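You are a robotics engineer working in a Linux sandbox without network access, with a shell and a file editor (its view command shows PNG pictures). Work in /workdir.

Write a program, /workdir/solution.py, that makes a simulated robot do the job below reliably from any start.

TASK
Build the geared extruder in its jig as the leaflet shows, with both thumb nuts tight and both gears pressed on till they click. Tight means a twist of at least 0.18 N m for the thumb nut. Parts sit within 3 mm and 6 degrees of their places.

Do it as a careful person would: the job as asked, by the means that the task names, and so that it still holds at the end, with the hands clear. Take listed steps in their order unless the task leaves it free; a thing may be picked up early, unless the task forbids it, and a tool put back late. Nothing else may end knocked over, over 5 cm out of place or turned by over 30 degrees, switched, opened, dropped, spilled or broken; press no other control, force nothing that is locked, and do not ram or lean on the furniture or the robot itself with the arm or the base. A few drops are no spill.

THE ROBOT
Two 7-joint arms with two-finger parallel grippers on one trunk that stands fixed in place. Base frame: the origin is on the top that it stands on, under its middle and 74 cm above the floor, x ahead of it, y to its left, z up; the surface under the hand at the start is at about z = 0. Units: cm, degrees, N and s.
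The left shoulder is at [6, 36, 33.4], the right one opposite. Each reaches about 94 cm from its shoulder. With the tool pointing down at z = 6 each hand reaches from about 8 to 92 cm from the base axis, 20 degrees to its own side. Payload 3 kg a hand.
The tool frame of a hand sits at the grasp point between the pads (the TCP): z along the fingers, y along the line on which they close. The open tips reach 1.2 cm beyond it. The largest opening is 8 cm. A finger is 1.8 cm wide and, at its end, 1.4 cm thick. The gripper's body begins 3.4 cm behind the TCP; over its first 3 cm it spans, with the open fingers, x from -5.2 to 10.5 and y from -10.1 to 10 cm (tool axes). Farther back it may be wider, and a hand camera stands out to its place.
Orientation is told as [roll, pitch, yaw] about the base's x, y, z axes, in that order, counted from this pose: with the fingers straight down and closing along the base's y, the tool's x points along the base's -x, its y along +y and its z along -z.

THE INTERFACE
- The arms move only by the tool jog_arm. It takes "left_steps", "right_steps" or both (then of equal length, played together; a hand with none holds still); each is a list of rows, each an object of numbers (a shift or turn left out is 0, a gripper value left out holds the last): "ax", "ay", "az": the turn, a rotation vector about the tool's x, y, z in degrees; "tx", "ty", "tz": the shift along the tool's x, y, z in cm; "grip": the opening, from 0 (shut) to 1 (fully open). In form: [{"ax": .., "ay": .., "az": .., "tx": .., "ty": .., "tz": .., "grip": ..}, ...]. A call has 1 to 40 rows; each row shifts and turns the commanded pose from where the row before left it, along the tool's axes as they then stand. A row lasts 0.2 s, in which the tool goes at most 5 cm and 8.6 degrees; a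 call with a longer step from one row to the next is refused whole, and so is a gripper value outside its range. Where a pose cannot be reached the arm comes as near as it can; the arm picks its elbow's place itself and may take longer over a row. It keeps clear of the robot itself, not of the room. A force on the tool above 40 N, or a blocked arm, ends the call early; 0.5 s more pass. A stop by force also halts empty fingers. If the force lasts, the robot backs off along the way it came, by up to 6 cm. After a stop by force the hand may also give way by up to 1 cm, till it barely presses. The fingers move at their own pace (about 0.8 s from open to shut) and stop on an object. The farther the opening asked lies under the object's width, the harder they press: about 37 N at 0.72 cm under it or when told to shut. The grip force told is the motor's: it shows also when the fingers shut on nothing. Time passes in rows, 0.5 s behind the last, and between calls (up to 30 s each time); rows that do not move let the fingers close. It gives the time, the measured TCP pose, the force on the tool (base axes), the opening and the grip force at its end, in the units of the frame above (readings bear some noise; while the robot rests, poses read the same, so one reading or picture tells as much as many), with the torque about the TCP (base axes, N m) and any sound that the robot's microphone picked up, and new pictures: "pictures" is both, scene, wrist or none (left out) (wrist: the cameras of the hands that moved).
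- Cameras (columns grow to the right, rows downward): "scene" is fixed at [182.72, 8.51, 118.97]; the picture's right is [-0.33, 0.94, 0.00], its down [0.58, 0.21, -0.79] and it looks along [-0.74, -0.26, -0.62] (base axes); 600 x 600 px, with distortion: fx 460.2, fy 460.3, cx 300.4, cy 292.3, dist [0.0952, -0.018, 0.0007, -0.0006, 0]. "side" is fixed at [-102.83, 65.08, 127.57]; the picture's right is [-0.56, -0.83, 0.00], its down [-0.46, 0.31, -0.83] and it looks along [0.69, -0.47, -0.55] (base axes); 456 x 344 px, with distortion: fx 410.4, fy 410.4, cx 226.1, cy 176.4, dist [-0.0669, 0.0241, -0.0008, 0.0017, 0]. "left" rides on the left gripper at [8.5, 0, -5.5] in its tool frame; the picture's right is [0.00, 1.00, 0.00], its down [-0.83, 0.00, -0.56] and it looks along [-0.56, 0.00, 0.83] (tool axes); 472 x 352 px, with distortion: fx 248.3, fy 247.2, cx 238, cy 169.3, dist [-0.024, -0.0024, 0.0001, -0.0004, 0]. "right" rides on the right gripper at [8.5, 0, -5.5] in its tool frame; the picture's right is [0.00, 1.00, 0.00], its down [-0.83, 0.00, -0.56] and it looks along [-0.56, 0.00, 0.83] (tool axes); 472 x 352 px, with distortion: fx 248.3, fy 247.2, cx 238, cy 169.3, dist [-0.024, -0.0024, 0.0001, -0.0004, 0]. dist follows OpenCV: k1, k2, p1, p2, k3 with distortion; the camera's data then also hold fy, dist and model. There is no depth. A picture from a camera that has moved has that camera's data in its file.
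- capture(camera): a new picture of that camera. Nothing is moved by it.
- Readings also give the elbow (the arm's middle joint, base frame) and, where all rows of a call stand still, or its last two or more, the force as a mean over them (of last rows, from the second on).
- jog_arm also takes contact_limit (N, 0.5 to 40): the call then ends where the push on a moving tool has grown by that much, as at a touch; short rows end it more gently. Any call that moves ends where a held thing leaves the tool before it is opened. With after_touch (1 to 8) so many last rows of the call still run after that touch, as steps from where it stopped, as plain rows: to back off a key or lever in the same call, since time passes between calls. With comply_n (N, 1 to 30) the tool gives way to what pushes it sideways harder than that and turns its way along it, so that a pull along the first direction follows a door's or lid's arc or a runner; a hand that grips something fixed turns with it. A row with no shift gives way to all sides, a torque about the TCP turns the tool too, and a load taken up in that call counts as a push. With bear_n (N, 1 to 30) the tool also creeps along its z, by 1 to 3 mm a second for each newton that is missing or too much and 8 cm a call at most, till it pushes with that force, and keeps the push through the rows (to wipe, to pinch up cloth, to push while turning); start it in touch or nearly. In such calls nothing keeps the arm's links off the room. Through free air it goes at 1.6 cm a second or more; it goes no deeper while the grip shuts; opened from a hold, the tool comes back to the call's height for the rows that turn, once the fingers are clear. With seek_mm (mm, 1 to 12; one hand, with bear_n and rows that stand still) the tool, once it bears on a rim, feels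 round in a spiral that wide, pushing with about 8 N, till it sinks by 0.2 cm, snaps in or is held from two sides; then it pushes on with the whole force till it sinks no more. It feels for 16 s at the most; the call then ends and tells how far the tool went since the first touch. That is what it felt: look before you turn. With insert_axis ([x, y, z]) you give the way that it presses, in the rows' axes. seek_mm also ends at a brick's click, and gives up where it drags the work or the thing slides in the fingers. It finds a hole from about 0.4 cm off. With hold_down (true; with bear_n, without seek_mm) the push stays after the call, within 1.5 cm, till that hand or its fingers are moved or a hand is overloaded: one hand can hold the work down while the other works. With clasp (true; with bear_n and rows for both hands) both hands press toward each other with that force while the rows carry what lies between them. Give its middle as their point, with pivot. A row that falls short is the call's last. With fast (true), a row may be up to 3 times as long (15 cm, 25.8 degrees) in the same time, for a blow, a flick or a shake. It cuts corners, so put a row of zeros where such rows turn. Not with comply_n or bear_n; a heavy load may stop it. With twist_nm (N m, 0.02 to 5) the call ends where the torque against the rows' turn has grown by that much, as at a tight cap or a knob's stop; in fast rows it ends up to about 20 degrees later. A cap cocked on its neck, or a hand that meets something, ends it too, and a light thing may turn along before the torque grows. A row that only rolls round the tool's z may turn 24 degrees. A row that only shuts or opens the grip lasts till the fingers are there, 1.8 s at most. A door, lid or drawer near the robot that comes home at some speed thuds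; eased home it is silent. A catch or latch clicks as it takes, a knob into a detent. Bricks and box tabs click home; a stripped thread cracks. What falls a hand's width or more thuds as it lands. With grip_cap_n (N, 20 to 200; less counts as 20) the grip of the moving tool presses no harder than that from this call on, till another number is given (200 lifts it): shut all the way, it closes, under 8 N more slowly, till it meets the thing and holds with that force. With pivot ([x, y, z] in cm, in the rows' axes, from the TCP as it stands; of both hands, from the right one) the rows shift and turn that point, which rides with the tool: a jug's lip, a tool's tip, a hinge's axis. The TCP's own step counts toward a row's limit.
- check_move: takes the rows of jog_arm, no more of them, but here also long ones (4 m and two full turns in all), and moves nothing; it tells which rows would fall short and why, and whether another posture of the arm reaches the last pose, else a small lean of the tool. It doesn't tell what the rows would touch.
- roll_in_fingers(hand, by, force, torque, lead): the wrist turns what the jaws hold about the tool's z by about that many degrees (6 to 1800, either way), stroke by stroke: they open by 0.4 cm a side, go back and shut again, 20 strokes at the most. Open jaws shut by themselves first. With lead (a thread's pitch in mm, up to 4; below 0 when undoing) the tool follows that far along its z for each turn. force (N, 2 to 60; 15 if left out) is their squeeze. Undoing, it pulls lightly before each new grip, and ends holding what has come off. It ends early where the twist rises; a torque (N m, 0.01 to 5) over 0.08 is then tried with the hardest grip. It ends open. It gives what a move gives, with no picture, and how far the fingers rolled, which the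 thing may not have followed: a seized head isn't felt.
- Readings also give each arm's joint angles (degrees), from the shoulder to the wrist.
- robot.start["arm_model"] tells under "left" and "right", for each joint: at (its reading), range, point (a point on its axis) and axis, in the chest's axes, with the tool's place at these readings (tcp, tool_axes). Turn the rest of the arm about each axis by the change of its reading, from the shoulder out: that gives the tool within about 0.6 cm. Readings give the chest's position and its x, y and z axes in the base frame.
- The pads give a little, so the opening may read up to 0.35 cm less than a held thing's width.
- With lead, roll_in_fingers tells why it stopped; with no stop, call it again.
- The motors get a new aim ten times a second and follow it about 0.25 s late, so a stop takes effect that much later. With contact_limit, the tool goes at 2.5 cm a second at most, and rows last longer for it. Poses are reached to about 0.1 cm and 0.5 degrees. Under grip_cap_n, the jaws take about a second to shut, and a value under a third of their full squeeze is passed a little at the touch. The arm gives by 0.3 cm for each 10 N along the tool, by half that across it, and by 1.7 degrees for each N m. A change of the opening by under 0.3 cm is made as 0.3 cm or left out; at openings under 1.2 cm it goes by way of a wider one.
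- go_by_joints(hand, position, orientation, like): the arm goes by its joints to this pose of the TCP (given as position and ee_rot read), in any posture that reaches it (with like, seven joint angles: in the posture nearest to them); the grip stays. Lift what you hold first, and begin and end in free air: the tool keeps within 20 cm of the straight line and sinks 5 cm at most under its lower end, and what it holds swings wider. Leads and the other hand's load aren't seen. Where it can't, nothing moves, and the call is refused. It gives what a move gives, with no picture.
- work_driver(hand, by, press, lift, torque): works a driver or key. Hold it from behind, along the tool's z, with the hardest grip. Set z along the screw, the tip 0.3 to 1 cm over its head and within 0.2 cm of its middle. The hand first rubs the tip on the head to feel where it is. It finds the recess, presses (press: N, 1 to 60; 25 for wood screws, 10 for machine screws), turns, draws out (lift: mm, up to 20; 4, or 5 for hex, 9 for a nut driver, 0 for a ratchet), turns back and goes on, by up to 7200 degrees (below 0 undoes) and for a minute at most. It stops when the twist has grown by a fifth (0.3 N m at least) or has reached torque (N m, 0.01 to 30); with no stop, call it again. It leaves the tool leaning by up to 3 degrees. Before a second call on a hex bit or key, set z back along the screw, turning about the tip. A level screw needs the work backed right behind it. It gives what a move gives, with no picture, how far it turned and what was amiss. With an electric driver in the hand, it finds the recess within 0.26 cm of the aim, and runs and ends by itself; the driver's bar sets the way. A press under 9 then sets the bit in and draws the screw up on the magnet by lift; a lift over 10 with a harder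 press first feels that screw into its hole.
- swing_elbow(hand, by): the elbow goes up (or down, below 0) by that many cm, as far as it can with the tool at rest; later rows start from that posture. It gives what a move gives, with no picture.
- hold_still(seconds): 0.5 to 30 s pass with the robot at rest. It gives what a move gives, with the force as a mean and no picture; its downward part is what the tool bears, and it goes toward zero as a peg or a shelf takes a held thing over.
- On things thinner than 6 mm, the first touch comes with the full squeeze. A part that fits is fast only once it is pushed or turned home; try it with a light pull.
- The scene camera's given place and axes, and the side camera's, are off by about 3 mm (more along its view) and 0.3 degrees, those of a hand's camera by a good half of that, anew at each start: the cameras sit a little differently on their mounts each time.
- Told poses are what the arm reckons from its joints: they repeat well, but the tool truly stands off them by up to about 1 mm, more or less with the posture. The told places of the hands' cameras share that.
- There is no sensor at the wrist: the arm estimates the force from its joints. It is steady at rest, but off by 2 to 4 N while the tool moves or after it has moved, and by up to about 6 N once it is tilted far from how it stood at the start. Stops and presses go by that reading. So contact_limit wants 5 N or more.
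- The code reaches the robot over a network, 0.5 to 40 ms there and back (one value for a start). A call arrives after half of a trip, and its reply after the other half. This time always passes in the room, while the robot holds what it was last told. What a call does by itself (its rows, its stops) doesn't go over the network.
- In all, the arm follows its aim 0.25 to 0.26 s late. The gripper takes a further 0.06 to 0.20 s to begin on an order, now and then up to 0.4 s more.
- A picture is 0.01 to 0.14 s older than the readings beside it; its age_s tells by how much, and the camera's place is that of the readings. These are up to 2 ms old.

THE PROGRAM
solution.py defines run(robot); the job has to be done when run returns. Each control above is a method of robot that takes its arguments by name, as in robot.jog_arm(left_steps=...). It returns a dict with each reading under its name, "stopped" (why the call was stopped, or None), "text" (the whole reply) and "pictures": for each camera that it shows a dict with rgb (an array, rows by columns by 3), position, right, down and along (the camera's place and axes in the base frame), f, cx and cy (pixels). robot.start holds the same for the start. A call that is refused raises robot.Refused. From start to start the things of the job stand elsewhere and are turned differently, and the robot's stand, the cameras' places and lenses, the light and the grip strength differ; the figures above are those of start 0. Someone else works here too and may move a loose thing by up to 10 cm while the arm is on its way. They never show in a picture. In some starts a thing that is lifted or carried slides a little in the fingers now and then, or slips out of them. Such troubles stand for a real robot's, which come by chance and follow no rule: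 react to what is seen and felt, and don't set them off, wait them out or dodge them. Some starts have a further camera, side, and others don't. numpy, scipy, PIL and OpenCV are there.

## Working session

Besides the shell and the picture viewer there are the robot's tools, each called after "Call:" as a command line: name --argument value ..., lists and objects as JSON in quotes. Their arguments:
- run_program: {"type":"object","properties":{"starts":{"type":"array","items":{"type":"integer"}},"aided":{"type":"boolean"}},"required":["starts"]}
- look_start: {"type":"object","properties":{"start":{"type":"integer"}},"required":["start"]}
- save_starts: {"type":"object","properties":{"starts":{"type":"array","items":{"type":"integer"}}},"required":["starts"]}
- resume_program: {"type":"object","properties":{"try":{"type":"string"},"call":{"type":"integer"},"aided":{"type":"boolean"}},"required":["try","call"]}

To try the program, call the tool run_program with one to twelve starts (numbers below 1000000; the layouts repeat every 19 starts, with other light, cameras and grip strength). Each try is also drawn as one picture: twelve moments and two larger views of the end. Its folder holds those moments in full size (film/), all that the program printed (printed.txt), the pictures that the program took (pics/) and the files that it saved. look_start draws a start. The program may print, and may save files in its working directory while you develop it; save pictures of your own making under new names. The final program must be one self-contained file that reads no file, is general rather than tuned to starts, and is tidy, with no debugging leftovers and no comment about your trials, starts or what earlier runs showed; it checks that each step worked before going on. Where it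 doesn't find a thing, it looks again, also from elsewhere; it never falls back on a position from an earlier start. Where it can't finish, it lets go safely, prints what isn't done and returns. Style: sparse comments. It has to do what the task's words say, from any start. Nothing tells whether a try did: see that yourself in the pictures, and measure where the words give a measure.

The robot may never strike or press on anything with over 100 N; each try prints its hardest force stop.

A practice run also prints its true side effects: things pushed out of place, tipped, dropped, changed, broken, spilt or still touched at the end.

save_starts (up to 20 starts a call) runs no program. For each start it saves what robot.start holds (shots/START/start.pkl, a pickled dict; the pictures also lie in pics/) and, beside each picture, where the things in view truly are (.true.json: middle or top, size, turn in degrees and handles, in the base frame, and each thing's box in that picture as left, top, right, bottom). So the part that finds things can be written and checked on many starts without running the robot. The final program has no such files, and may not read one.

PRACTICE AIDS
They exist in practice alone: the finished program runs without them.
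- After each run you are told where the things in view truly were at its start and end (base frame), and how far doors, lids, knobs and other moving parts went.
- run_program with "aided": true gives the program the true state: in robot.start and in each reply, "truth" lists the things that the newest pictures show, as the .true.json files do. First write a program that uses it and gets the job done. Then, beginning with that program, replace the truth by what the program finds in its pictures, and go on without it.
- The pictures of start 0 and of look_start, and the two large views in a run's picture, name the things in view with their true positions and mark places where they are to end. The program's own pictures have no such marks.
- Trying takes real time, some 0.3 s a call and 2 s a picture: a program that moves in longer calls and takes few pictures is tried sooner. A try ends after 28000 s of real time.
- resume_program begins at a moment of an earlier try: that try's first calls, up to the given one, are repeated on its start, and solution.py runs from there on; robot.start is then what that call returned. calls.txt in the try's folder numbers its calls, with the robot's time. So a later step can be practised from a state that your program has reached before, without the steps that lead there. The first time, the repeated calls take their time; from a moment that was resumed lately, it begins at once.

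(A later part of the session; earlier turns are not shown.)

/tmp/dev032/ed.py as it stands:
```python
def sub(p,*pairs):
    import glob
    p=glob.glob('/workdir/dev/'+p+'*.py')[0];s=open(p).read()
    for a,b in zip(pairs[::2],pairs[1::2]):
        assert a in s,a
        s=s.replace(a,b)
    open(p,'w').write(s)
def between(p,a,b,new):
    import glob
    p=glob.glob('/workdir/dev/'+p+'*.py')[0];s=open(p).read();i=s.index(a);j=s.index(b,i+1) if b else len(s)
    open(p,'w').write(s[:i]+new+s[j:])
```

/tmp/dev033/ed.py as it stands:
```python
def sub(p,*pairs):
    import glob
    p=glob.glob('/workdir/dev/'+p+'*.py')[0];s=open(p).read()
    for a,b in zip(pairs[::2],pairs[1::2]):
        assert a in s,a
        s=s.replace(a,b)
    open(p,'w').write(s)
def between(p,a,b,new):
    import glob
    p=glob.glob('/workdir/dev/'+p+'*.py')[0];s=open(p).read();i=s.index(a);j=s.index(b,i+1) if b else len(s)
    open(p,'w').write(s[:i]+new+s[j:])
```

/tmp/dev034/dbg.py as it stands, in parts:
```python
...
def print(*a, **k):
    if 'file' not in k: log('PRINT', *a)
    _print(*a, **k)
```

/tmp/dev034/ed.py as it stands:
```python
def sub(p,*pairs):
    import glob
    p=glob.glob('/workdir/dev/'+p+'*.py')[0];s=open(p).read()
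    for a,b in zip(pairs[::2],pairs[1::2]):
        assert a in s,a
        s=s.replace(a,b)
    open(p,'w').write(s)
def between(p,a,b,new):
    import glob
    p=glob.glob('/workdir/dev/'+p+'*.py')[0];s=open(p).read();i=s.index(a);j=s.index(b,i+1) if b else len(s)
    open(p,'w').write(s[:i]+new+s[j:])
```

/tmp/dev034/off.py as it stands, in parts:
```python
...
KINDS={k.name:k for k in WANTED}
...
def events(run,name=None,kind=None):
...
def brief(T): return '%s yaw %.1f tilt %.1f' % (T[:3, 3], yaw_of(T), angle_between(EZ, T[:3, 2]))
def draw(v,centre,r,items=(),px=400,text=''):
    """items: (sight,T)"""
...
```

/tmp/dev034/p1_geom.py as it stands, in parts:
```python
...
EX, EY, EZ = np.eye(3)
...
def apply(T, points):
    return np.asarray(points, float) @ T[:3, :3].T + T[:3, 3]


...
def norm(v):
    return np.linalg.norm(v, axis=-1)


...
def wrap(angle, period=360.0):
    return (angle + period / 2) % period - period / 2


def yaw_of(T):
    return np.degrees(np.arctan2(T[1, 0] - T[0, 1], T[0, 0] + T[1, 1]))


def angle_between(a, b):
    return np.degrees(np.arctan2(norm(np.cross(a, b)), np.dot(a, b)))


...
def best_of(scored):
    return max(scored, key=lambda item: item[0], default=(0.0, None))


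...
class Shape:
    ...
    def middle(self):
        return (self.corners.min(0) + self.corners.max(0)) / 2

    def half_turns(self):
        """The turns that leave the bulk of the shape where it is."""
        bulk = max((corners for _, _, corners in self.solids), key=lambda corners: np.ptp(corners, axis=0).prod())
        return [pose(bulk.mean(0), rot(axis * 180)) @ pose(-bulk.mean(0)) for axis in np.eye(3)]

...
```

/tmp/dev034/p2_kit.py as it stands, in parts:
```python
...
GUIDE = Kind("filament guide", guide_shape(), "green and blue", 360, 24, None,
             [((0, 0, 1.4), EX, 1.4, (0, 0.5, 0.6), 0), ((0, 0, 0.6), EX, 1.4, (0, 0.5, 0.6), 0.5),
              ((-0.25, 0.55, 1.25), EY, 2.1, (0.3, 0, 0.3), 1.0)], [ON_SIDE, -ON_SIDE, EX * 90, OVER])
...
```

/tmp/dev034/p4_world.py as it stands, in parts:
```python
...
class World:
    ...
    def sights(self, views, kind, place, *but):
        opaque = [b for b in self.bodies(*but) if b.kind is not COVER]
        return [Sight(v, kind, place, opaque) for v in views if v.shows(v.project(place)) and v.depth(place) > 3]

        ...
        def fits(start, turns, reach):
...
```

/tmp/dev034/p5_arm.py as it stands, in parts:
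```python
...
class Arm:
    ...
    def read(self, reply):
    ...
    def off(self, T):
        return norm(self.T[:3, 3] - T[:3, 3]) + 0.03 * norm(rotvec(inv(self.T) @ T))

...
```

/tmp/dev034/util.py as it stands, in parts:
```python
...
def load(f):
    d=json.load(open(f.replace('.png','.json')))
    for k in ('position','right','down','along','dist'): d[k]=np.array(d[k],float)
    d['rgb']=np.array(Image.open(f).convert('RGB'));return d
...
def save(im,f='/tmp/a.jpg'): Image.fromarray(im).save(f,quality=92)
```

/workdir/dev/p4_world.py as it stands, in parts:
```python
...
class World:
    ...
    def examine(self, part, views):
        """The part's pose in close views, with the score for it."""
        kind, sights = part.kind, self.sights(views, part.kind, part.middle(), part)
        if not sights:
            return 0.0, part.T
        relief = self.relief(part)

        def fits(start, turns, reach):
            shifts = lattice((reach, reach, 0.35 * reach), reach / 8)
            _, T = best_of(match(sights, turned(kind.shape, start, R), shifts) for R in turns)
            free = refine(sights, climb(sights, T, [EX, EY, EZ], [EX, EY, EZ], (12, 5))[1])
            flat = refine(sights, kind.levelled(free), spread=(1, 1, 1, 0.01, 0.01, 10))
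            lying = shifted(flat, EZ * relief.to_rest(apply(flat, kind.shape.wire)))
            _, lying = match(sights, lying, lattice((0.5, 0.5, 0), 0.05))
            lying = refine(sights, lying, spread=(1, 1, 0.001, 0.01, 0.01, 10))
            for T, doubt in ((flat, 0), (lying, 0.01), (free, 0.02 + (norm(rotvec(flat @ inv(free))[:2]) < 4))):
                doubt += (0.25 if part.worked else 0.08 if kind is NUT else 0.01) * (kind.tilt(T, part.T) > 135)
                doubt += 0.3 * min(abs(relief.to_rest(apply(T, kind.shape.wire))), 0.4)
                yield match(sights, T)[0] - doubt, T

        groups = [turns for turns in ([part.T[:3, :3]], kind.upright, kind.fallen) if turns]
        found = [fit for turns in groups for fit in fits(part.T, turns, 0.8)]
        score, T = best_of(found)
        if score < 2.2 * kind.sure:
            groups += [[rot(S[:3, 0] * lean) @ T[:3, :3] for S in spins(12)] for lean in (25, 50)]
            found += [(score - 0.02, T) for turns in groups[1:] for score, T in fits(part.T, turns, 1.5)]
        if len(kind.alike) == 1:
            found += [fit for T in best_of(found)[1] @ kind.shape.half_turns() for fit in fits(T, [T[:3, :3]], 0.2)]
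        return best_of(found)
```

Call:
run_program --starts '[100,101,102,103,104,105,106,107,108,109,110,111]' --aided false

```text
start 100: the program ran to its end; ended at 2036 s after 504 calls; force stops 0; side effects: none; picture: runs/034_start100/film.png
truly, at the start (base frame, cm): extruder motor middle [52.4, 15.0, 4.0], turned -69.0 degrees; sealed bearing middle [75.7, -3.0, 2.0], turned 180.0 degrees; drive shaft middle [64.2, -3.0, 3.4], turned 180.0 degrees; idler arm middle [84.8, 7.5, 1.2], turned -19.0 degrees; sealed bearing middle [70.2, -3.0, 2.0], turned 180.0 degrees; idler spring middle [66.1, 10.1, 1.7], turned -74.0 degrees; filament guide middle [65.5, -10.5, 1.8], turned -146.0 degrees; cover plate middle [47.7, -9.0, 2.1], turned -180.0 degrees; thumb nut middle [27.9, -1.3, 1.6], turned 172.0 degrees; thumb nut middle [37.9, 13.4, 1.6], turned -28.0 degrees; small gear middle [30.8, -8.0, 1.9], turned -78.0 degrees; large gear middle [18.2, 13.0, 1.9], turned -87.0 degrees; extruder leaflet middle [47.4, -29.9, 13.3], turned -179.0 degrees; extruder kit board middle [47.7, -1.5, 1.0], turned -180.0 degrees; extruder frame middle [47.7, 6.0, 3.6], turned -180.0 degrees
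truly, at the end (base frame, cm): extruder motor middle [50.9, 6.0, 4.5], turned 0.0 degrees; sealed bearing middle [44.5, 6.1, 4.2], turned 114.0 degrees; drive shaft middle [46.5, 5.9, 5.5], turned -105.0 degrees; idler arm middle [44.1, 6.8, 4.0], turned 179.0 degrees; idler spring middle [42.1, 8.1, 3.6], turned -179.0 degrees; filament guide middle [45.9, 8.8, 4.0], turned -180.0 degrees; cover plate middle [49.8, -11.9, 1.9], turned -179.0 degrees; thumb nut middle [27.9, -1.3, 1.6], turned 172.0 degrees; thumb nut middle [37.9, 13.4, 1.6], turned -28.0 degrees; small gear middle [30.8, -8.0, 1.9], turned -78.0 degrees; large gear middle [18.2, 13.0, 1.9], turned -87.0 degrees; extruder leaflet middle [47.4, -29.9, 13.3], turned -179.0 degrees
Stopped: the cover plate could not be built in.
Not done: the cover plate is not built in; the first thumb nut is not built in; the second thumb nut is not built in; the small gear is not built in; the large gear is not built in.

start 101: the program ran to its end; ended at 1761 s after 473 calls; force stops 0; side effects: none; picture: runs/034_start101/film.png
truly, at the start (base frame, cm): extruder motor middle [65.6, 12.3, 4.0], turned -95.0 degrees; sealed bearing middle [75.7, -3.0, 2.0], turned -180.0 degrees; drive shaft middle [64.2, -3.0, 3.4], turned -180.0 degrees; idler arm middle [58.0, 15.0, 1.8], turned 10.0 degrees; sealed bearing middle [70.2, -3.0, 2.0], turned -180.0 degrees; idler spring middle [61.8, 0.1, 1.4], turned -6.0 degrees; filament guide middle [60.5, -13.2, 1.8], turned -123.0 degrees; cover plate middle [47.7, -9.0, 2.1], turned -180.0 degrees; thumb nut middle [42.0, -2.8, 1.6], turned -112.0 degrees; thumb nut middle [36.1, -14.4, 1.6], turned 47.0 degrees; small gear middle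 [52.8, 13.9, 1.9], turned -46.0 degrees; large gear middle [19.1, -8.3, 1.9], turned 145.0 degrees; extruder leaflet middle [50.0, -31.6, 13.3], turned -180.0 degrees; extruder kit board middle [47.7, -1.5, 1.0], turned -180.0 degrees; extruder frame middle [47.7, 6.0, 3.6], turned -180.0 degrees
truly, at the end (base frame, cm): extruder motor middle [51.0, 6.0, 4.5], turned 0.0 degrees; sealed bearing middle [44.3, 6.0, 4.2], turned 104.0 degrees; drive shaft middle [46.5, 6.0, 5.5], turned -103.0 degrees; idler arm middle [44.0, 6.7, 4.0], turned -180.0 degrees; sealed bearing middle [46.5, 6.0, 3.4], turned -133.0 degrees; idler spring middle [42.1, 8.0, 3.6], turned 0.0 degrees; filament guide middle [45.9, 8.8, 4.0], turned 180.0 degrees; cover plate middle [49.8, -6.1, 1.9], turned 179.0 degrees; thumb nut middle [42.1, -2.6, 1.6], turned -111.0 degrees; thumb nut middle [36.1, -14.4, 1.6], turned 47.0 degrees; small gear middle [52.8, 13.9, 1.9], turned -46.0 degrees; large gear middle [19.1, -8.3, 1.9], turned 145.0 degrees; extruder leaflet middle [50.0, -31.6, 13.3], turned -180.0 degrees
cover plate: the fingers cannot get at it
cover plate: the fingers cannot get at it
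cover plate: the fingers cannot get at it
cover plate: the fingers cannot get at it
cover plate: the fingers cannot get at it
Stopped: the cover plate could not be built in.
Not done: the cover plate is not built in; the first thumb nut is not built in; the second thumb nut is not built in; the small gear is not built in; the large gear is not built in.

start 102: the program ran to its end; ended at 3281 s after 1092 calls; force stops 0; side effects: none; picture: runs/034_start102/film.png
truly, at the start (base frame, cm): extruder motor middle [84.6, -7.0, 3.6], turned 152.0 degrees; sealed bearing middle [75.7, -3.0, 2.0], turned -180.0 degrees; drive shaft middle [64.2, -3.0, 3.4], turned -180.0 degrees; idler arm middle [63.2, -9.7, 1.8], turned -167.0 degrees; sealed bearing middle [70.2, -3.0, 2.0], turned -180.0 degrees; idler spring middle [43.6, 0.1, 1.4], turned -131.0 degrees; filament guide middle [55.4, 13.6, 1.8], turned 105.0 degrees; cover plate middle [47.7, -9.0, 2.1], turned -180.0 degrees; thumb nut middle [58.3, -6.4, 1.6], turned 103.0 degrees; thumb nut middle [35.8, 1.2, 1.6], turned -91.0 degrees; small gear middle [35.8, -17.0, 1.9], turned -175.0 degrees; large gear middle [17.8, 12.5, 1.9], turned 15.0 degrees; extruder leaflet middle [45.7, -31.0, 13.3], turned -180.0 degrees; extruder kit board middle [47.7, -1.5, 1.0], turned -180.0 degrees; extruder frame middle [47.7, 6.0, 3.6], turned -180.0 degrees
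truly, at the end (base frame, cm): extruder motor middle [50.8, 6.0, 4.5], turned -180.0 degrees; idler arm middle [44.1, 6.7, 4.0], turned 179.0 degrees; idler spring middle [42.1, 7.9, 3.6], turned 0.0 degrees; filament guide middle [45.9, 8.8, 4.0], turned -180.0 degrees; cover plate middle [47.7, 6.0, 5.5], turned -180.0 degrees; thumb nut middle [54.3, 6.0, 6.6], turned 178.0 degrees; thumb nut middle [41.2, 6.0, 6.6], turned 1.0 degrees; small gear middle [50.9, 6.0, 7.0], turned -26.0 degrees; large gear middle [46.4, 6.1, 7.0], turned 162.0 degrees; extruder leaflet middle [45.7, -31.0, 13.3], turned -180.0 degrees
motor: it slipped out of the fingers
small gear: it slipped out of the fingers
small gear: it slipped out of the fingers
small gear: it slipped out of the fingers
large gear: the fingers did not close on it
The extruder is built.

start 103: the program ran to its end; ended at 1732 s after 648 calls; force stops 1, the hardest at 45 N; side effects: none; picture: runs/034_start103/film.png
truly, at the start (base frame, cm): extruder motor middle [78.6, 11.4, 4.0], turned 132.0 degrees; sealed bearing middle [75.7, -3.0, 2.0], turned 180.0 degrees; drive shaft middle [64.2, -3.0, 3.4], turned 180.0 degrees; idler arm middle [85.2, -4.9, 1.0], turned 3.0 degrees; sealed bearing middle [70.2, -3.0, 2.0], turned 180.0 degrees; filament guide middle [54.7, -3.8, 1.8], turned -39.0 degrees; cover plate middle [47.7, -9.0, 2.1], turned -180.0 degrees; thumb nut middle [37.2, -13.2, 1.6], turned 0.0 degrees; thumb nut middle [38.4, -2.1, 1.6], turned -145.0 degrees; small gear middle [39.1, 13.8, 1.9], turned 11.0 degrees; large gear middle [17.1, 2.8, 1.9], turned 166.0 degrees; extruder leaflet middle [46.3, -31.0, 13.3], turned 179.0 degrees; extruder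 frame middle [47.7, 6.0, 3.6], turned -180.0 degrees; extruder kit board middle [47.7, -1.5, 1.0], turned -180.0 degrees
truly, at the end (base frame, cm): extruder motor middle [50.9, 5.8, 4.5], turned -180.0 degrees; sealed bearing middle [44.4, 5.9, 4.2], turned 117.0 degrees; drive shaft middle [46.4, 5.9, 5.5], turned 53.0 degrees; idler arm middle [44.1, 6.7, 4.0], turned 178.0 degrees; idler spring middle [42.1, 8.0, 3.6], turned -180.0 degrees; filament guide middle [45.9, 8.7, 4.0], turned 180.0 degrees; cover plate middle [47.8, 5.9, 5.5], turned -180.0 degrees; thumb nut middle [54.3, 5.9, 6.6], turned -112.0 degrees; thumb nut middle [41.2, 5.9, 6.6], turned -94.0 degrees; small gear middle [50.9, 5.9, 7.0], turned 99.0 degrees; large gear middle [46.4, 5.9, 7.0], turned -80.0 degrees; extruder leaflet middle [46.3, -31.0, 13.3], turned 179.0 degrees
drive shaft: it slipped out of the fingers
The extruder is built.

start 104: the program ran to its end; ended at 1677 s after 621 calls; force stops 1, the hardest at 48 N; side effects: none; picture: runs/034_start104/film.png
truly, at the start (base frame, cm): extruder motor middle [57.3, -2.7, 4.0], turned 100.0 degrees; sealed bearing middle [75.7, -3.0, 2.0], turned -180.0 degrees; drive shaft middle [64.2, -3.0, 3.4], turned -180.0 degrees; idler arm middle [85.0, -7.1, 1.0], turned -162.0 degrees; sealed bearing middle [70.2, -3.0, 2.0], turned -180.0 degrees; idler spring middle [76.5, 0.5, 1.4], turned 163.0 degrees; filament guide middle [80.3, 8.5, 1.8], turned 59.0 degrees; cover plate middle [47.7, -9.0, 2.1], turned -180.0 degrees; thumb nut middle [35.3, -8.7, 1.6], turned 169.0 degrees; thumb nut middle [37.9, -1.2, 1.6], turned -80.0 degrees; small gear middle [43.7, 13.6, 1.9], turned 4.0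 degrees; large gear middle [16.6, 11.2, 1.9], turned -84.0 degrees; extruder leaflet middle [44.9, -31.0, 13.3], turned -180.0 degrees; extruder frame middle [47.7, 6.0, 3.6], turned -180.0 degrees; extruder kit board middle [47.7, -1.5, 1.0], turned -180.0 degrees; blue network lead middle [93.0, 12.9, 0.3]
truly, at the end (base frame, cm): extruder motor middle [51.0, 6.0, 4.5], turned 179.0 degrees; sealed bearing middle [44.6, 6.0, 4.2], turned 105.0 degrees; drive shaft middle [46.6, 6.0, 5.5], turned -50.0 degrees; idler arm middle [44.2, 6.8, 4.0], turned 178.0 degrees; sealed bearing middle [46.6, 6.0, 3.4], turned -110.0 degrees; idler spring middle [42.2, 8.1, 3.6], turned 180.0 degrees; filament guide middle [46.1, 8.8, 4.0], turned -180.0 degrees; cover plate middle [47.9, 6.0, 5.5], turned 180.0 degrees; thumb nut middle [54.4, 6.0, 6.6], turned -129.0 degrees; thumb nut middle [41.3, 6.0, 6.6], turned -12.0 degrees; small gear middle [51.1, 6.0, 7.0], turned -67.0 degrees; large gear middle [46.6, 6.0, 7.0], turned 155.0 degrees; extruder leaflet middle [44.9, -31.0, 13.3], turned -180.0 degrees
drive shaft: it slipped out of the fingers
Looking at the drive shaft: the arm did not get there (None)
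Looking at the drive shaft: the arm did not get there (None)
The extruder is built.

start 105: the program ran to its end; ended at 2069 s after 520 calls; force stops 0; side effects: none; picture: runs/034_start105/film.png
truly, at the start (base frame, cm): extruder motor middle [75.9, -14.3, 4.0], turned 154.0 degrees; sealed bearing middle [75.7, -3.0, 2.0], turned -180.0 degrees; drive shaft middle [64.2, -3.0, 3.4], turned -180.0 degrees; idler arm middle [56.4, -1.2, 1.8], turned 104.0 degrees; sealed bearing middle [70.2, -3.0, 2.0], turned -180.0 degrees; idler spring middle [80.1, -4.7, 1.4], turned 162.0 degrees; filament guide middle [59.9, 7.4, 1.8], turned -95.0 degrees; cover plate middle [47.7, -9.0, 2.1], turned -180.0 degrees; thumb nut middle [16.7, -0.7, 1.6], turned -67.0 degrees; thumb nut middle [14.4, -11.6, 1.6], turned -63.0 degrees; small gear middle [15.5, 10.6, 1.9], turned -167.0 degrees; large gear middle [27.7, 9.5, 1.9], turned 71.0 degrees; extruder leaflet middle [50.1, -30.5, 13.3], turned 180.0 degrees; extruder frame middle [47.7, 6.0, 3.6], turned -180.0 degrees; blue network lead middle [93.0, 12.8, 0.3]; extruder kit board middle [47.7, -1.5, 1.0], turned -180.0 degrees
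truly, at the end (base frame, cm): extruder motor middle [50.8, 6.0, 4.5], turned 90.0 degrees; sealed bearing middle [44.3, 6.0, 4.2], turned 82.0 degrees; drive shaft middle [46.3, 5.9, 5.6], turned 105.0 degrees; idler arm middle [43.9, 6.7, 4.0], turned -178.0 degrees; sealed bearing middle [46.3, 5.9, 3.4], turned 121.0 degrees; idler spring middle [42.0, 8.0, 3.6], turned 2.0 degrees; filament guide middle [45.9, 8.8, 4.0], turned -180.0 degrees; cover plate middle [49.7, -6.0, 1.9], turned 180.0 degrees; thumb nut middle [16.7, -0.7, 1.6], turned -67.0 degrees; thumb nut middle [14.4, -11.6, 1.6], turned -63.0 degrees; small gear middle [15.5, 10.6, 1.9], turned -167.0 degrees; large gear middle [27.7, 9.5, 1.9], turned 71.0 degrees; extruder leaflet middle [50.1, -30.5, 13.3], turned 180.0 degrees
Stopped: the cover plate could not be built in.
Not done: the cover plate is not built in; the first thumb nut is not built in; the second thumb nut is not built in; the small gear is not built in; the large gear is not built in.

start 106: the program ran to its end; ended at 2392 s after 782 calls; force stops 0; side effects: none; picture: runs/034_start106/film.png
truly, at the start (base frame, cm): extruder motor middle [69.3, 12.9, 4.0], turned 147.0 degrees; sealed bearing middle [75.7, -3.0, 2.0], turned 180.0 degrees; drive shaft middle [64.2, -3.0, 3.4], turned 180.0 degrees; idler arm middle [57.4, 12.8, 1.8], turned -119.0 degrees; sealed bearing middle [70.2, -3.0, 2.0], turned 180.0 degrees; idler spring middle [83.3, -1.3, 0.6], turned 91.0 degrees; filament guide middle [52.2, -2.2, 1.8], turned -104.0 degrees; cover plate middle [47.7, -9.0, 2.1], turned -180.0 degrees; thumb nut middle [28.0, -4.4, 1.6], turned 76.0 degrees; small gear middle [22.7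, 1.1, 1.9], turned 70.0 degrees; large gear middle [14.1, 2.9, 1.9], turned -81.0 degrees; extruder leaflet middle [47.3, -30.4, 13.3], turned -178.0 degrees; extruder frame middle [47.7, 6.0, 3.6], turned -180.0 degrees; extruder kit board middle [47.7, -1.5, 1.0], turned -180.0 degrees
truly, at the end (base frame, cm): extruder motor middle [51.0, 5.9, 4.5], turned 180.0 degrees; sealed bearing middle [44.5, 5.9, 4.2], turned 104.0 degrees; drive shaft middle [46.6, 5.8, 5.5], turned -100.0 degrees; idler arm middle [44.2, 6.7, 4.0], turned 177.0 degrees; idler spring middle [42.1, 7.8, 3.6], turned -180.0 degrees; filament guide middle [46.0, 8.7, 4.0], turned -180.0 degrees; cover plate middle [47.8, 5.9, 5.5], turned 180.0 degrees; thumb nut middle [54.4, 5.9, 6.6], turned 123.0 degrees; thumb nut middle [41.3, 5.9, 6.6], turned 113.0 degrees; small gear middle [51.0, 5.9, 7.0], turned 158.0 degrees; large gear middle [46.6, 5.8, 7.0], turned 124.0 degrees; extruder leaflet middle [47.3, -30.4, 13.3], turned -178.0 degrees
idler arm: it slipped out of the fingers
spring: the fingers cannot get at it
spring: the fingers cannot get at it
first thumb nut: it slipped out of the fingers
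large gear: it slipped out of the fingers
The extruder is built.

start 107: the program ran to its end; ended at 2052 s after 513 calls; force stops 0; side effects: none; picture: runs/034_start107/film.png
truly, at the start (base frame, cm): extruder motor middle [75.5, -10.2, 4.0], turned -19.0 degrees; sealed bearing middle [75.7, -3.0, 2.0], turned 180.0 degrees; drive shaft middle [64.2, -3.0, 3.4], turned 180.0 degrees; idler arm middle [65.2, 9.5, 2.2], turned 29.0 degrees; sealed bearing middle [70.2, -3.0, 2.0], turned 180.0 degrees; idler spring middle [84.2, -3.1, 0.6], turned 21.0 degrees; filament guide middle [76.3, 0.9, 1.8], turned -174.0 degrees; cover plate middle [47.7, -9.0, 2.1], turned -180.0 degrees; thumb nut middle [47.8, -15.4, 1.6], turned -9.0 degrees; thumb nut middle [35.0, 7.7, 1.6], turned -118.0 degrees; small gear middle [27.9, -11.3, 1.9], turned -50.0 degrees; large gear middle [17.0, -6.9, 1.9], turned -78.0 degrees; extruder leaflet middle [49.3, -30.8, 13.3], turned -179.0 degrees; extruder frame middle [47.7, 6.0, 3.6], turned -180.0 degrees; extruder kit board middle [47.7, -1.5, 1.0], turned -180.0 degrees
truly, at the end (base frame, cm): extruder motor middle [51.0, 6.0, 4.5], turned -91.0 degrees; sealed bearing middle [44.5, 5.9, 4.2], turned 104.0 degrees; drive shaft middle [46.5, 6.0, 5.5], turned 104.0 degrees; idler arm middle [44.2, 6.7, 4.0], turned 178.0 degrees; sealed bearing middle [46.5, 6.0, 3.4], turned 108.0 degrees; idler spring middle [42.2, 8.0, 3.6], turned -180.0 degrees; filament guide middle [45.9, 8.8, 4.0], turned 180.0 degrees; cover plate middle [52.1, -0.2, 1.1], turned -180.0 degrees; thumb nut middle [47.8, -15.4, 1.6], turned -9.0 degrees; thumb nut middle [35.0, 7.7, 1.6], turned -118.0 degrees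; small gear middle [27.9, -11.3, 1.9], turned -50.0 degrees; large gear middle [17.0, -6.9, 1.9], turned -78.0 degrees; extruder leaflet middle [49.3, -30.8, 13.3], turned -179.0 degrees
spring: it slipped out of the fingers
Stopped: the cover plate could not be built in.
Not done: the cover plate is not built in; the first thumb nut is not built in; the second thumb nut is not built in; the small gear is not built in; the large gear is not built in.

start 108: the program ran to its end; ended at 1936 s after 515 calls; force stops 0; side effects: none; picture: runs/034_start108/film.png
truly, at the start (base frame, cm): extruder motor middle [55.3, 13.9, 4.0], turned 0.0 degrees; sealed bearing middle [70.7, -3.0, 2.0], turned 180.0 degrees; drive shaft middle [59.2, -3.0, 3.4], turned 180.0 degrees; idler arm middle [76.1, 13.4, 1.8], turned -131.0 degrees; sealed bearing middle [65.2, -3.0, 2.0], turned 180.0 degrees; idler spring middle [79.8, 5.3, 0.9], turned -177.0 degrees; filament guide middle [66.1, -7.0, 1.8], turned 10.0 degrees; cover plate middle [42.7, -9.0, 2.1], turned -180.0 degrees; thumb nut middle [47.8, -3.0, 1.6], turned 166.0 degrees; thumb nut middle [27.3, 14.8, 1.6], turned 162.0 degrees; small gear middle [18.7, -15.8, 1.9], turned -104.0 degrees; large gear middle [10.0, 7.5, 1.9], turned -107.0 degrees; extruder leaflet middle [42.1, -31.1, 13.3], turned -178.0 degrees; extruder kit board middle [42.7, -1.5, 1.0], turned -180.0 degrees; extruder frame middle [42.7, 6.0, 3.6], turned -180.0 degrees
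truly, at the end (base frame, cm): extruder motor middle [45.9, 6.0, 4.5], turned 91.0 degrees; sealed bearing middle [39.4, 5.9, 4.2], turned -112.0 degrees; drive shaft middle [41.4, 5.9, 5.5], turned -104.0 degrees; idler arm middle [39.1, 6.7, 4.0], turned 178.0 degrees; sealed bearing middle [41.4, 5.9, 3.4], turned -118.0 degrees; idler spring middle [37.1, 8.0, 3.6], turned 0.0 degrees; filament guide middle [40.9, 8.8, 4.0], turned -180.0 degrees; cover plate middle [56.8, 0.4, 1.1], turned -177.0 degrees; thumb nut middle [48.4, -3.0, 1.8], turned 157.0 degrees; thumb nut middle [27.3, 14.8, 1.6], turned 162.0 degrees; small gear middle [18.7, -15.8, 1.9], turned -104.0 degrees; large gear middle [10.0, 7.5, 1.9], turned -107.0 degrees; extruder leaflet middle [42.1, -31.1, 13.3], turned -178.0 degrees
Stopped: the cover plate could not be built in.
Not done: the cover plate is not built in; the first thumb nut is not built in; the second thumb nut is not built in; the small gear is not built in; the large gear is not built in.

start 109: the program ran to its end; ended at 1322 s after 498 calls; force stops 0; side effects: none; picture: runs/034_start109/film.png
truly, at the start (base frame, cm): extruder motor middle [67.9, -15.3, 4.0], turned -88.0 degrees; sealed bearing middle [75.7, -3.0, 2.0], turned 180.0 degrees; drive shaft middle [64.2, -3.0, 3.4], turned 180.0 degrees; idler arm middle [62.2, -10.7, 1.8], turned 90.0 degrees; sealed bearing middle [70.2, -3.0, 2.0], turned 180.0 degrees; idler spring middle [78.9, 2.7, 1.4], turned -83.0 degrees; filament guide middle [55.2, -14.9, 1.8], turned -91.0 degrees; cover plate middle [47.7, -9.0, 2.1], turned -180.0 degrees; thumb nut middle [44.4, -15.4, 1.6], turned 123.0 degrees; thumb nut middle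 [43.0, 12.9, 1.6], turned -27.0 degrees; small gear middle [26.8, 7.8, 1.9], turned 158.0 degrees; large gear middle [17.4, 13.6, 1.9], turned -151.0 degrees; extruder leaflet middle [45.0, -30.9, 13.3], turned 180.0 degrees; extruder frame middle [47.7, 6.0, 3.6], turned -180.0 degrees; extruder kit board middle [47.7, -1.5, 1.0], turned -180.0 degrees
truly, at the end (base frame, cm): extruder motor middle [51.0, 6.0, 4.5], turned 0.0 degrees; sealed bearing middle [44.5, 6.1, 4.2], turned 117.0 degrees; drive shaft middle [46.5, 6.0, 5.5], turned -111.0 degrees; idler arm middle [44.1, 6.8, 4.0], turned 178.0 degrees; sealed bearing middle [46.5, 6.0, 3.4], turned -110.0 degrees; idler spring middle [42.3, 8.2, 3.6], turned 0.0 degrees; filament guide middle [46.0, 8.8, 4.0], turned 180.0 degrees; cover plate middle [47.8, 6.0, 5.5], turned 180.0 degrees; thumb nut middle [54.4, 6.0, 6.6], turned -11.0 degrees; thumb nut middle [41.3, 6.1, 6.6], turned 30.0 degrees; small gear middle [51.1, 6.0, 7.0], turned 32.0 degrees; large gear middle [46.5, 6.0, 7.0], turned 90.0 degrees; extruder leaflet middle [45.0, -30.9, 13.3], turned 180.0 degrees
The extruder is built.

start 110: the program ran to its end; ended at 1976 s after 642 calls; force stops 0; side effects: none; picture: runs/034_start110/film.png
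truly, at the start (base frame, cm): extruder motor middle [40.7, -1.3, 4.0], turned -175.0 degrees; sealed bearing middle [75.7, -3.0, 2.0], turned -180.0 degrees; drive shaft middle [64.2, -3.0, 3.4], turned -180.0 degrees; idler arm middle [73.1, 10.1, 2.0], turned -32.0 degrees; sealed bearing middle [70.2, -3.0, 2.0], turned -180.0 degrees; idler spring middle [65.5, 7.0, 1.4], turned -72.0 degrees; filament guide middle [66.0, -7.8, 1.8], turned 56.0 degrees; cover plate middle [47.7, -9.0, 2.1], turned -180.0 degrees; thumb nut middle [20.4, -15.3, 1.6], turned -149.0 degrees; thumb nut middle [56.6, 12.9, 1.6], turned -156.0 degrees; small gear middle [49.0, -15.0, 1.9], turned 93.0 degrees; large gear middle [20.3, -6.1, 1.9], turned 170.0 degrees; extruder leaflet middle [45.2, -31.1, 13.3], turned 178.0 degrees; extruder frame middle [47.7, 6.0, 3.6], turned -180.0 degrees; extruder kit board middle [47.7, -1.5, 1.0], turned -180.0 degrees; blue network lead middle [93.0, 12.9, 0.3]
truly, at the end (base frame, cm): extruder motor middle [51.0, 5.9, 4.5], turned -90.0 degrees; sealed bearing middle [44.5, 5.9, 4.2], turned 116.0 degrees; drive shaft middle [46.5, 5.9, 5.5], turned -104.0 degrees; idler arm middle [44.2, 6.7, 4.0], turned 177.0 degrees; sealed bearing middle [46.5, 5.9, 3.4], turned -131.0 degrees; idler spring middle [42.2, 7.9, 3.6], turned 180.0 degrees; filament guide middle [46.0, 8.7, 4.0], turned 180.0 degrees; cover plate middle [47.8, 5.9, 5.5], turned 180.0 degrees; thumb nut middle [54.4, 5.9, 6.6], turned -52.0 degrees; thumb nut middle [41.3, 6.0, 6.6], turned -101.0 degrees; small gear middle [51.0, 5.9, 7.0], turned -158.0 degrees; large gear middle [46.5, 5.9, 7.0], turned -71.0 degrees; extruder leaflet middle [45.2, -31.1,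 13.3], turned 178.0 degrees
The extruder is built.

start 111: the program ran to its end; ended at 1965 s after 482 calls; force stops 0; side effects: none; picture: runs/034_start111/film.png
truly, at the start (base frame, cm): extruder motor middle [41.6, 14.9, 4.0], turned -174.0 degrees; sealed bearing middle [75.7, -3.0, 2.0], turned -180.0 degrees; drive shaft middle [64.2, -3.0, 3.4], turned 180.0 degrees; idler arm middle [75.0, -19.5, 1.6], turned -60.0 degrees; sealed bearing middle [70.2, -3.0, 2.0], turned -180.0 degrees; idler spring middle [63.3, 1.6, 1.4], turned 30.0 degrees; filament guide middle [71.3, 11.0, 1.8], turned 128.0 degrees; cover plate middle [47.7, -9.0, 2.1], turned -180.0 degrees; thumb nut middle [34.1, 12.6, 1.6], turned 84.0 degrees; thumb nut middle [15.9, 1.1, 1.6], turned 122.0 degrees; small gear middle [27.9, 2.0, 1.9], turned 13.0 degrees; large gear middle [26.8, -13.2, 1.9], turned 176.0 degrees; extruder leaflet middle [49.1, -31.5, 13.3], turned -179.0 degrees; extruder frame middle [47.7, 6.0, 3.6], turned -180.0 degrees; extruder kit board middle [47.7, -1.5, 1.0], turned -180.0 degrees
truly, at the end (base frame, cm): extruder motor middle [50.9, 6.0, 4.5], turned -90.0 degrees; sealed bearing middle [44.3, 6.1, 4.2], turned 119.0 degrees; drive shaft middle [46.4, 5.9, 5.5], turned -105.0 degrees; idler arm middle [44.0, 6.8, 4.0], turned -180.0 degrees; sealed bearing middle [46.5, 6.0, 3.4], turned -120.0 degrees; idler spring middle [42.1, 8.0, 3.6], turned 0.0 degrees; filament guide middle [46.0, 8.9, 4.0], turned -180.0 degrees; cover plate middle [49.8, -5.9, 1.9], turned -180.0 degrees; thumb nut middle [34.1, 12.6, 1.6], turned 84.0 degrees; thumb nut middle [15.9, 1.1, 1.6], turned 122.0 degrees; small gear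 middle [27.9, 2.0, 1.9], turned 13.0 degrees; large gear middle [26.8, -13.2, 1.9], turned 176.0 degrees; extruder leaflet middle [49.1, -31.5, 13.3], turned -179.0 degrees
cover plate: the fingers cannot get at it
Stopped: the cover plate could not be built in.
Not done: the cover plate is not built in; the first thumb nut is not built in; the second thumb nut is not built in; the small gear is not built in; the large gear is not built in.
```

View /workdir/runs/034_start105/film.png

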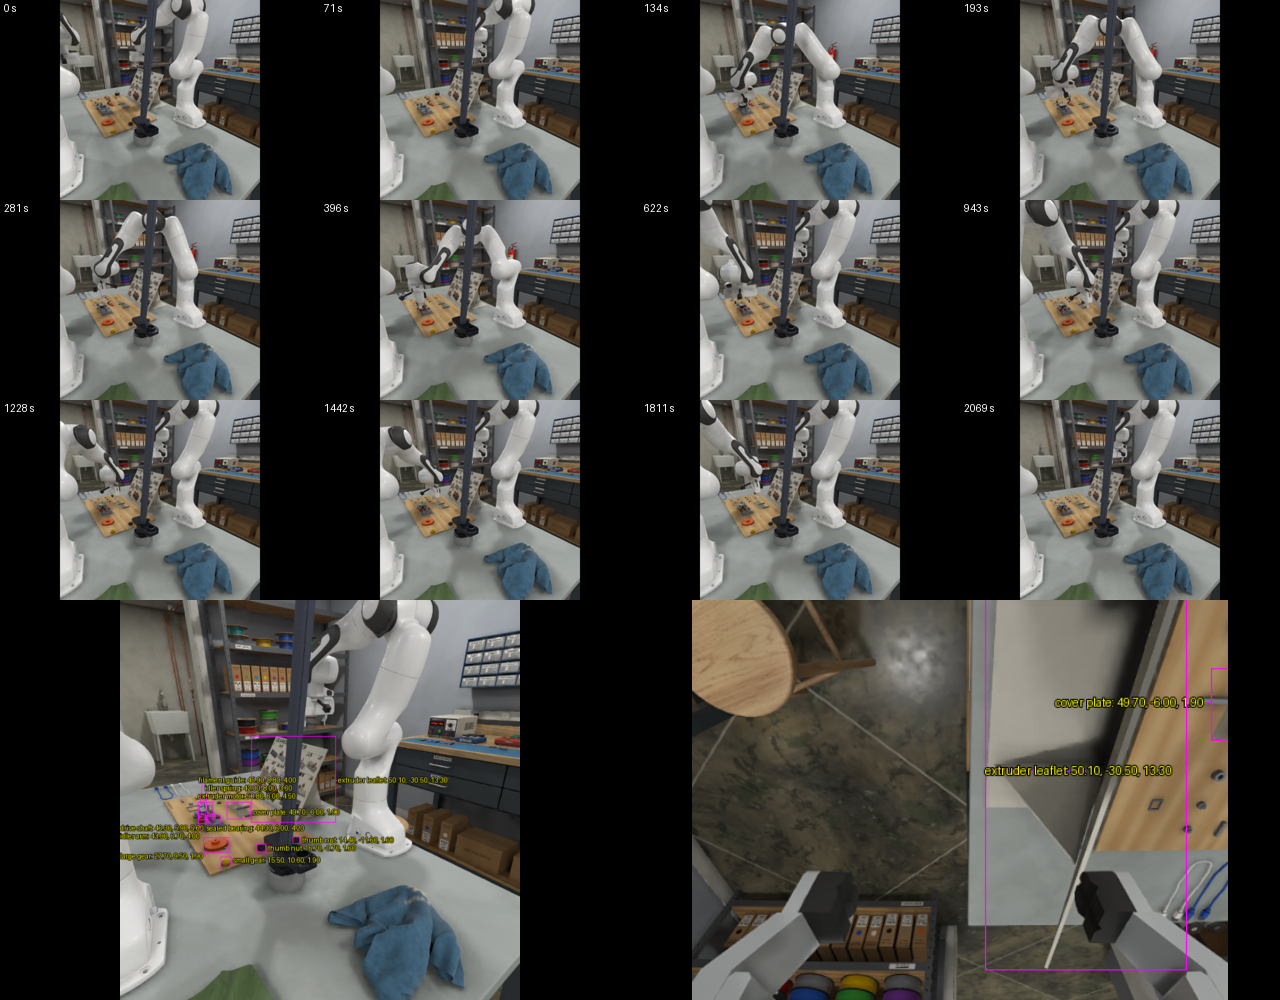

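```bash
cd /workdir; cat dev/exall.py; cat dev/off.py; ls runs/034_start105 runs/034_start105/pics | head -30
```

```text
"""exall.py runs... : replays examine on all logged events"""
exec(open('/workdir/dev/off.py').read())
import time,collections,multiprocessing as mp
cv2.setNumThreads(1)
def one(run):
    out=[]
    for e in events(run,'examine'):
        if ONLY and e.kind.name not in ONLY: continue
        if e.call>CUT.get(run,1e9): break
        t0=time.process_time();sc,T=e.world.examine(e.part,e.views);t=e.true(T)
        if hasattr(e,'_v'): del e._v
        c=apply(T,e.kind.shape.corners);m=apply(T,e.kind.shape.middle())
        out.append((e.kind.name,run,e.call,sc,m-t['centre'] if t else np.full(3,9.),T,t,time.process_time()-t0))
    return out
CUT={'033_start0':780,'033_start1':340,'033_start3':290,'033_start6':560,'033_start8':460,'033_start10':315,'032_start42':330,'032_start47':480,'026_start3':500,'026_start8':431,'026_start5':263,'026_start11':310,'026_start7':55,'024_start1':200,'024_start6':200,'024_start2':300}
ONLY=[a[2:] for a in sys.argv[1:] if a[:2]=='k=']
runs=[d.split('/')[-1] for r in sys.argv[1:] if r[:2]!='k=' for d in sorted(glob.glob('/workdir/runs/%s*'%r))]
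res=sum(mp.Pool(2).map(one,runs,1),[]);pickle.dump(res,open('/tmp/exall.pkl','wb'))
for k in sorted({r[0] for r in res}):
    v=[r for r in res if r[0]==k];good=[r for r in v if norm(r[4])<1];e=np.array([r[4] for r in good])
    print(k,len(good),'rms',np.sqrt((e**2).mean(0)),'sc %.2f..%.2f'%(min(r[3] for r in good),max(r[3] for r in good)),'t %.1f'%np.mean([r[7] for r in v]),
      'worst',' '.join('%s:%d(%.2f)'%(r[1].replace('start',''),r[2],abs(r[4]).max()) for r in sorted(good,key=lambda r:-abs(r[4]).max())[:3] if abs(r[4]).max()>.17),'| absent',np.array([r[3] for r in v if norm(r[4])>=1]))
"""offline replay: exec this. events(run) -> list of Ev(name, part, views, world, truth, call, load)"""
import glob,pickle,sys,types
sys.path.insert(0,'/workdir/dev')
for _f in sorted(glob.glob('/workdir/dev/p[0-9]_*.py')): exec(compile(open(_f).read(),_f,'exec'))
from util import load,tile,save
np.set_printoptions(precision=2,suppress=True,linewidth=200)
KINDS={k.name:k for k in WANTED}
NM = {'motor': 'extruder motor', 'bearing': 'sealed bearing', 'spring': 'idler spring'}
def mkworld(s):
    w=World(s['frame']);w.board.T=s['board'];w.leaflet.T=s['leaflet']
    for n,T,seat in s['parts']:
        w.parts.append(Body(KINDS[n],T));w.parts[-1].seat=seat
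    return w
class Ev:
    def __init__(s,run,pics,e):
        s.run=run;s.name,pi,s.metas,s.state,s.truth=e;s.pics=pics;s.world=mkworld(s.state);s.call=s.state['calls']
        s.part=s.world.parts[pi] if isinstance(pi,int) else s.world.frame if pi is None else None
        s.kind=s.part.kind if s.part else KINDS[pi]
    @property
    def views(s):
        if not hasattr(s,'_v'): s._v=[View(load(s.pics[i]),T,gap,s.state['arms'][side=='right'][0],wood) for i,T,gap,side,wood in s.metas]
        return s._v
    def true(s,T=None,kind=None):
        kind=kind or s.kind;T=s.part.T if T is None else T
        c=[t for t in s.truth if t['name']==NM.get(kind.name,kind.name)];m=apply(T,kind.shape.middle())
        return min(c,key=lambda t:norm(m-t['centre'])) if c else None
def events(run,name=None,kind=None):
    d='/workdir/runs/'+run;ev=pickle.load(open(d+'/events.pkl','rb'))
    pics=sorted([f for f in glob.glob(d+'/pics/*.png') if '/000_' not in f and ('left' in f or 'right' in f)],key=lambda f:int(f.split('/')[-1].split('_')[0]))
    import json
    P=np.array([json.load(open(f[:-3]+'json'))['position'] for f in pics]);ms={m[0]:m for e in ev for m in e[2]};found={};off=0
    for i in sorted(ms):
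        while norm(P[i+off]-apply(ms[i][1],CAMERA))>.8: off+=1
        found[i]=pics[i+off]
    pics=found
    out=[Ev(run,pics,e) for e in ev if name in (None,e[0])]
    return [e for e in out if kind in (None,e.kind)]
def brief(T): return '%s yaw %.1f tilt %.1f' % (T[:3, 3], yaw_of(T), angle_between(EZ, T[:3, 2]))
def draw(v,centre,r,items=(),px=400,text=''):
    """items: (sight,T)"""
    c=v.project(np.asarray(centre,float));k=px/(2*r);M=np.array([[k,0,px/2-k*c[0]],[0,k,px/2-k*c[1]]])
    im=cv2.warpAffine(v.image.clip(0,255).astype(np.uint8),M,(px,px),flags=cv2.INTER_CUBIC)
    for (sg,T),col in zip(items,[(0,255,255),(255,0,255),(0,255,0)]*5):
        for p in sg.edges(T)[1]:
            x,y=np.rint(M@np.r_[p,1]).astype(int)
            if 0<x<px and 0<y<px: im[y-1:y+1,x-1:x+1]=col
    cv2.putText(im,text,(3,14),0,.5,(255,255,255),1);return im
runs/034_start105:
calls.txt
film
film.png
pics
printed.txt
solution.py

runs/034_start105/pics:
000_left.json
000_left.png
000_right.json
000_right.png
000_scene.json
000_scene.png
000_side.json
000_side.png
006_left.json
006_left.png
008_left.json
008_left.png
011_left.json
011_left.png
013_left.json
013_left.png
016_left.json
016_left.png
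019_left.json
019_left.png
021_left.json
```

```bash
cd /workdir; cat > dev/exori.py <<'EOF'
exec(open('/workdir/dev/off.py').read())
res=pickle.load(open('/tmp/exall.pkl','rb'))
for k in sorted({r[0] for r in res}):
    bad=[]
    for n,run,call,sc,err,T,t,_ in res:
        if n!=k or norm(err)>=1: continue
        tilt=angle_between(EZ,T[:3,2]);tt=t['tilt']
        if k=='spring': continue
        if k=='bearing': tilt=min(tilt,180-tilt);tt=min(tt,180-tt)
        dy=wrap(yaw_of(T)+180-t['yaw'],KINDS[k].period) if KINDS[k].period and tt<20 and tilt<20 and 'gear' not in k else 0
        if abs(tilt-tt)>8 or abs(dy)>6: bad.append('%s:%d(%.0f/%.0f y%.0f)'%(run.replace('start',''),call,tilt,tt,dy))
    print(k,len(bad),' '.join(bad))
EOF
python3 dev/exori.py
```

```text
bearing 1 033_3:110(0/9 y0)
cover plate 25 033_10:296(180/0 y0) 033_12:426(179/0 y0) 033_12:451(179/0 y0) 033_13:382(179/0 y0) 033_17:390(180/0 y0) 033_17:409(180/0 y0) 033_2:417(179/0 y0) 033_5:348(179/0 y0) 033_5:407(176/4 y0) 033_5:416(177/4 y0) 033_6:339(180/0 y0) 033_6:358(180/0 y0) 033_61:423(179/0 y0) 032_40:271(179/0 y0) 032_45:286(179/0 y0) 032_46:268(179/0 y0) 032_46:287(180/0 y0) 032_47:264(180/0 y0) 032_47:294(179/1 y0) 032_48:288(179/0 y0) 032_49:267(180/0 y0) 032_51:271(180/0 y0) 032_53:248(180/0 y0) 032_53:281(179/0 y0) 032_61:260(179/0 y0)
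drive shaft 0 
filament guide 8 033_0:385(146/36 y0) 033_12:829(66/0 y0) 033_13:783(0/0 y-7) 033_8:402(147/36 y0) 033_8:410(151/36 y0) 032_40:531(9/0 y-2) 032_52:513(11/0 y-0) 032_53:560(9/0 y-4)
idler arm 0 
large gear 0 
motor 1 032_48:54(11/0 y-1)
small gear 0 
spring 0 
thumb nut 0 
```

```bash
cd /workdir; cat > /tmp/e.py <<'EOF'
exec(open('dev/ed.py').read())
sub('p4','''            found += [fit for T in best_of(found)[1] @ kind.shape.half_turns() for fit in fits(T, [T[:3, :3]], 0.2)]
''','''            twins = [T for T in best_of(found)[1] @ kind.shape.half_turns() if kind.fallen or T[2, 2] > 0]
            found += [fit for T in twins for fit in fits(T, [T[:3, :3]], 0.2)]
''')
EOF
python3 /tmp/e.py; cat > /tmp/t.py <<'EOF'
exec(open('/workdir/dev/off.py').read())
from PIL import Image
res=pickle.load(open('/tmp/exall.pkl','rb'))
ims=[]
for run,call in (('033_start0',385),('033_start0',413),('033_start8',402),('033_start8',410),('033_start12',829),('032_start52',513),('032_start40',531),('033_start13',783)):
    e=[e for e in events(run,'examine') if e.call==call][0]
    r=[r for r in res if r[1]==run and r[2]==call][0];T=r[5];print(run,call,'%.2f'%r[3],r[4],brief(T),r[6])
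    for v in e.views:
        sg=e.world.sights([v],GUIDE,e.part.middle(),e.part)[0]
        ims.append(draw(v,apply(T,GUIDE.shape.middle()),45,[(sg,T)],330,'%s:%d'%(run,call)))
Image.fromarray(np.concatenate([np.concatenate(ims[i:i+4],1) for i in range(0,16,4)])).save('/tmp/a.jpg',quality=90)
EOF
python3 /tmp/t.py
```

```text
033_start0 385 0.64 [ 0.05 -0.01  0.12] [38.03 -1.24  2.73] yaw -117.5 tilt 145.6 {'name': 'filament guide', 'centre': [38.1, -1.3, 1.5], 'size': [1.4, 2.1, 2.0], 'yaw': -114.0, 'tilt': 36, 'foot_top_z': [0.1, 3.0]}
033_start0 413 0.43 [0.28 0.64 0.22] [62.58 -6.71  1.02] yaw 5.2 tilt 36.8 {'name': 'filament guide', 'centre': [61.7, -6.7, 1.5], 'size': [1.4, 2.1, 2.0], 'yaw': -81.0, 'tilt': 36, 'foot_top_z': [0.1, 3.0]}
033_start8 402 0.64 [ 0.1  -0.03  0.12] [54.2  -4.2   2.74] yaw -40.6 tilt 146.8 {'name': 'filament guide', 'centre': [54.2, -4.1, 1.5], 'size': [1.4, 2.1, 2.0], 'yaw': -34.0, 'tilt': 36, 'foot_top_z': [0.1, 3.0]}
033_start8 410 0.50 [0.82 0.11 0.19] [54.63 -4.23  2.71] yaw -47.7 tilt 151.5 {'name': 'filament guide', 'centre': [54.2, -4.1, 1.5], 'size': [1.4, 2.1, 2.0], 'yaw': -34.0, 'tilt': 36, 'foot_top_z': [0.1, 3.0]}
033_start12 829 0.44 [0.13 0.05 0.48] [46.96  8.33  4.12] yaw 4.8 tilt 66.4 {'name': 'filament guide', 'centre': [45.9, 8.8, 4.0], 'size': [1.4, 2.1, 2.0], 'yaw': -180.0, 'tilt': 0, 'foot_top_z': [3.0, 5.0]}
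032_start52 513 0.44 [0.19 0.06 0.37] [45.94  8.13  3.45] yaw -0.4 tilt 11.0 {'name': 'filament guide', 'centre': [45.9, 8.7, 4.0], 'size': [1.4, 2.1, 2.0], 'yaw': 180.0, 'tilt': 0, 'foot_top_z': [3.0, 5.0]}
032_start40 531 0.39 [ 0.07 -0.09 -0.03] [45.93  8.1   3.04] yaw -1.9 tilt 9.3 {'name': 'filament guide', 'centre': [46.0, 8.8, 4.0], 'size': [1.4, 2.1, 2.0], 'yaw': -180.0, 'tilt': 0, 'foot_top_z': [3.0, 5.0]}
033_start13 783 0.42 [0.05 0.05 0.1 ] [40.89  8.24  3.1 ] yaw -7.0 tilt 0.0 {'name': 'filament guide', 'centre': [40.9, 8.7, 4.0], 'size': [1.4, 2.1, 2.0], 'yaw': 180.0, 'tilt': 0, 'foot_top_z': [3.0, 5.0]}
```

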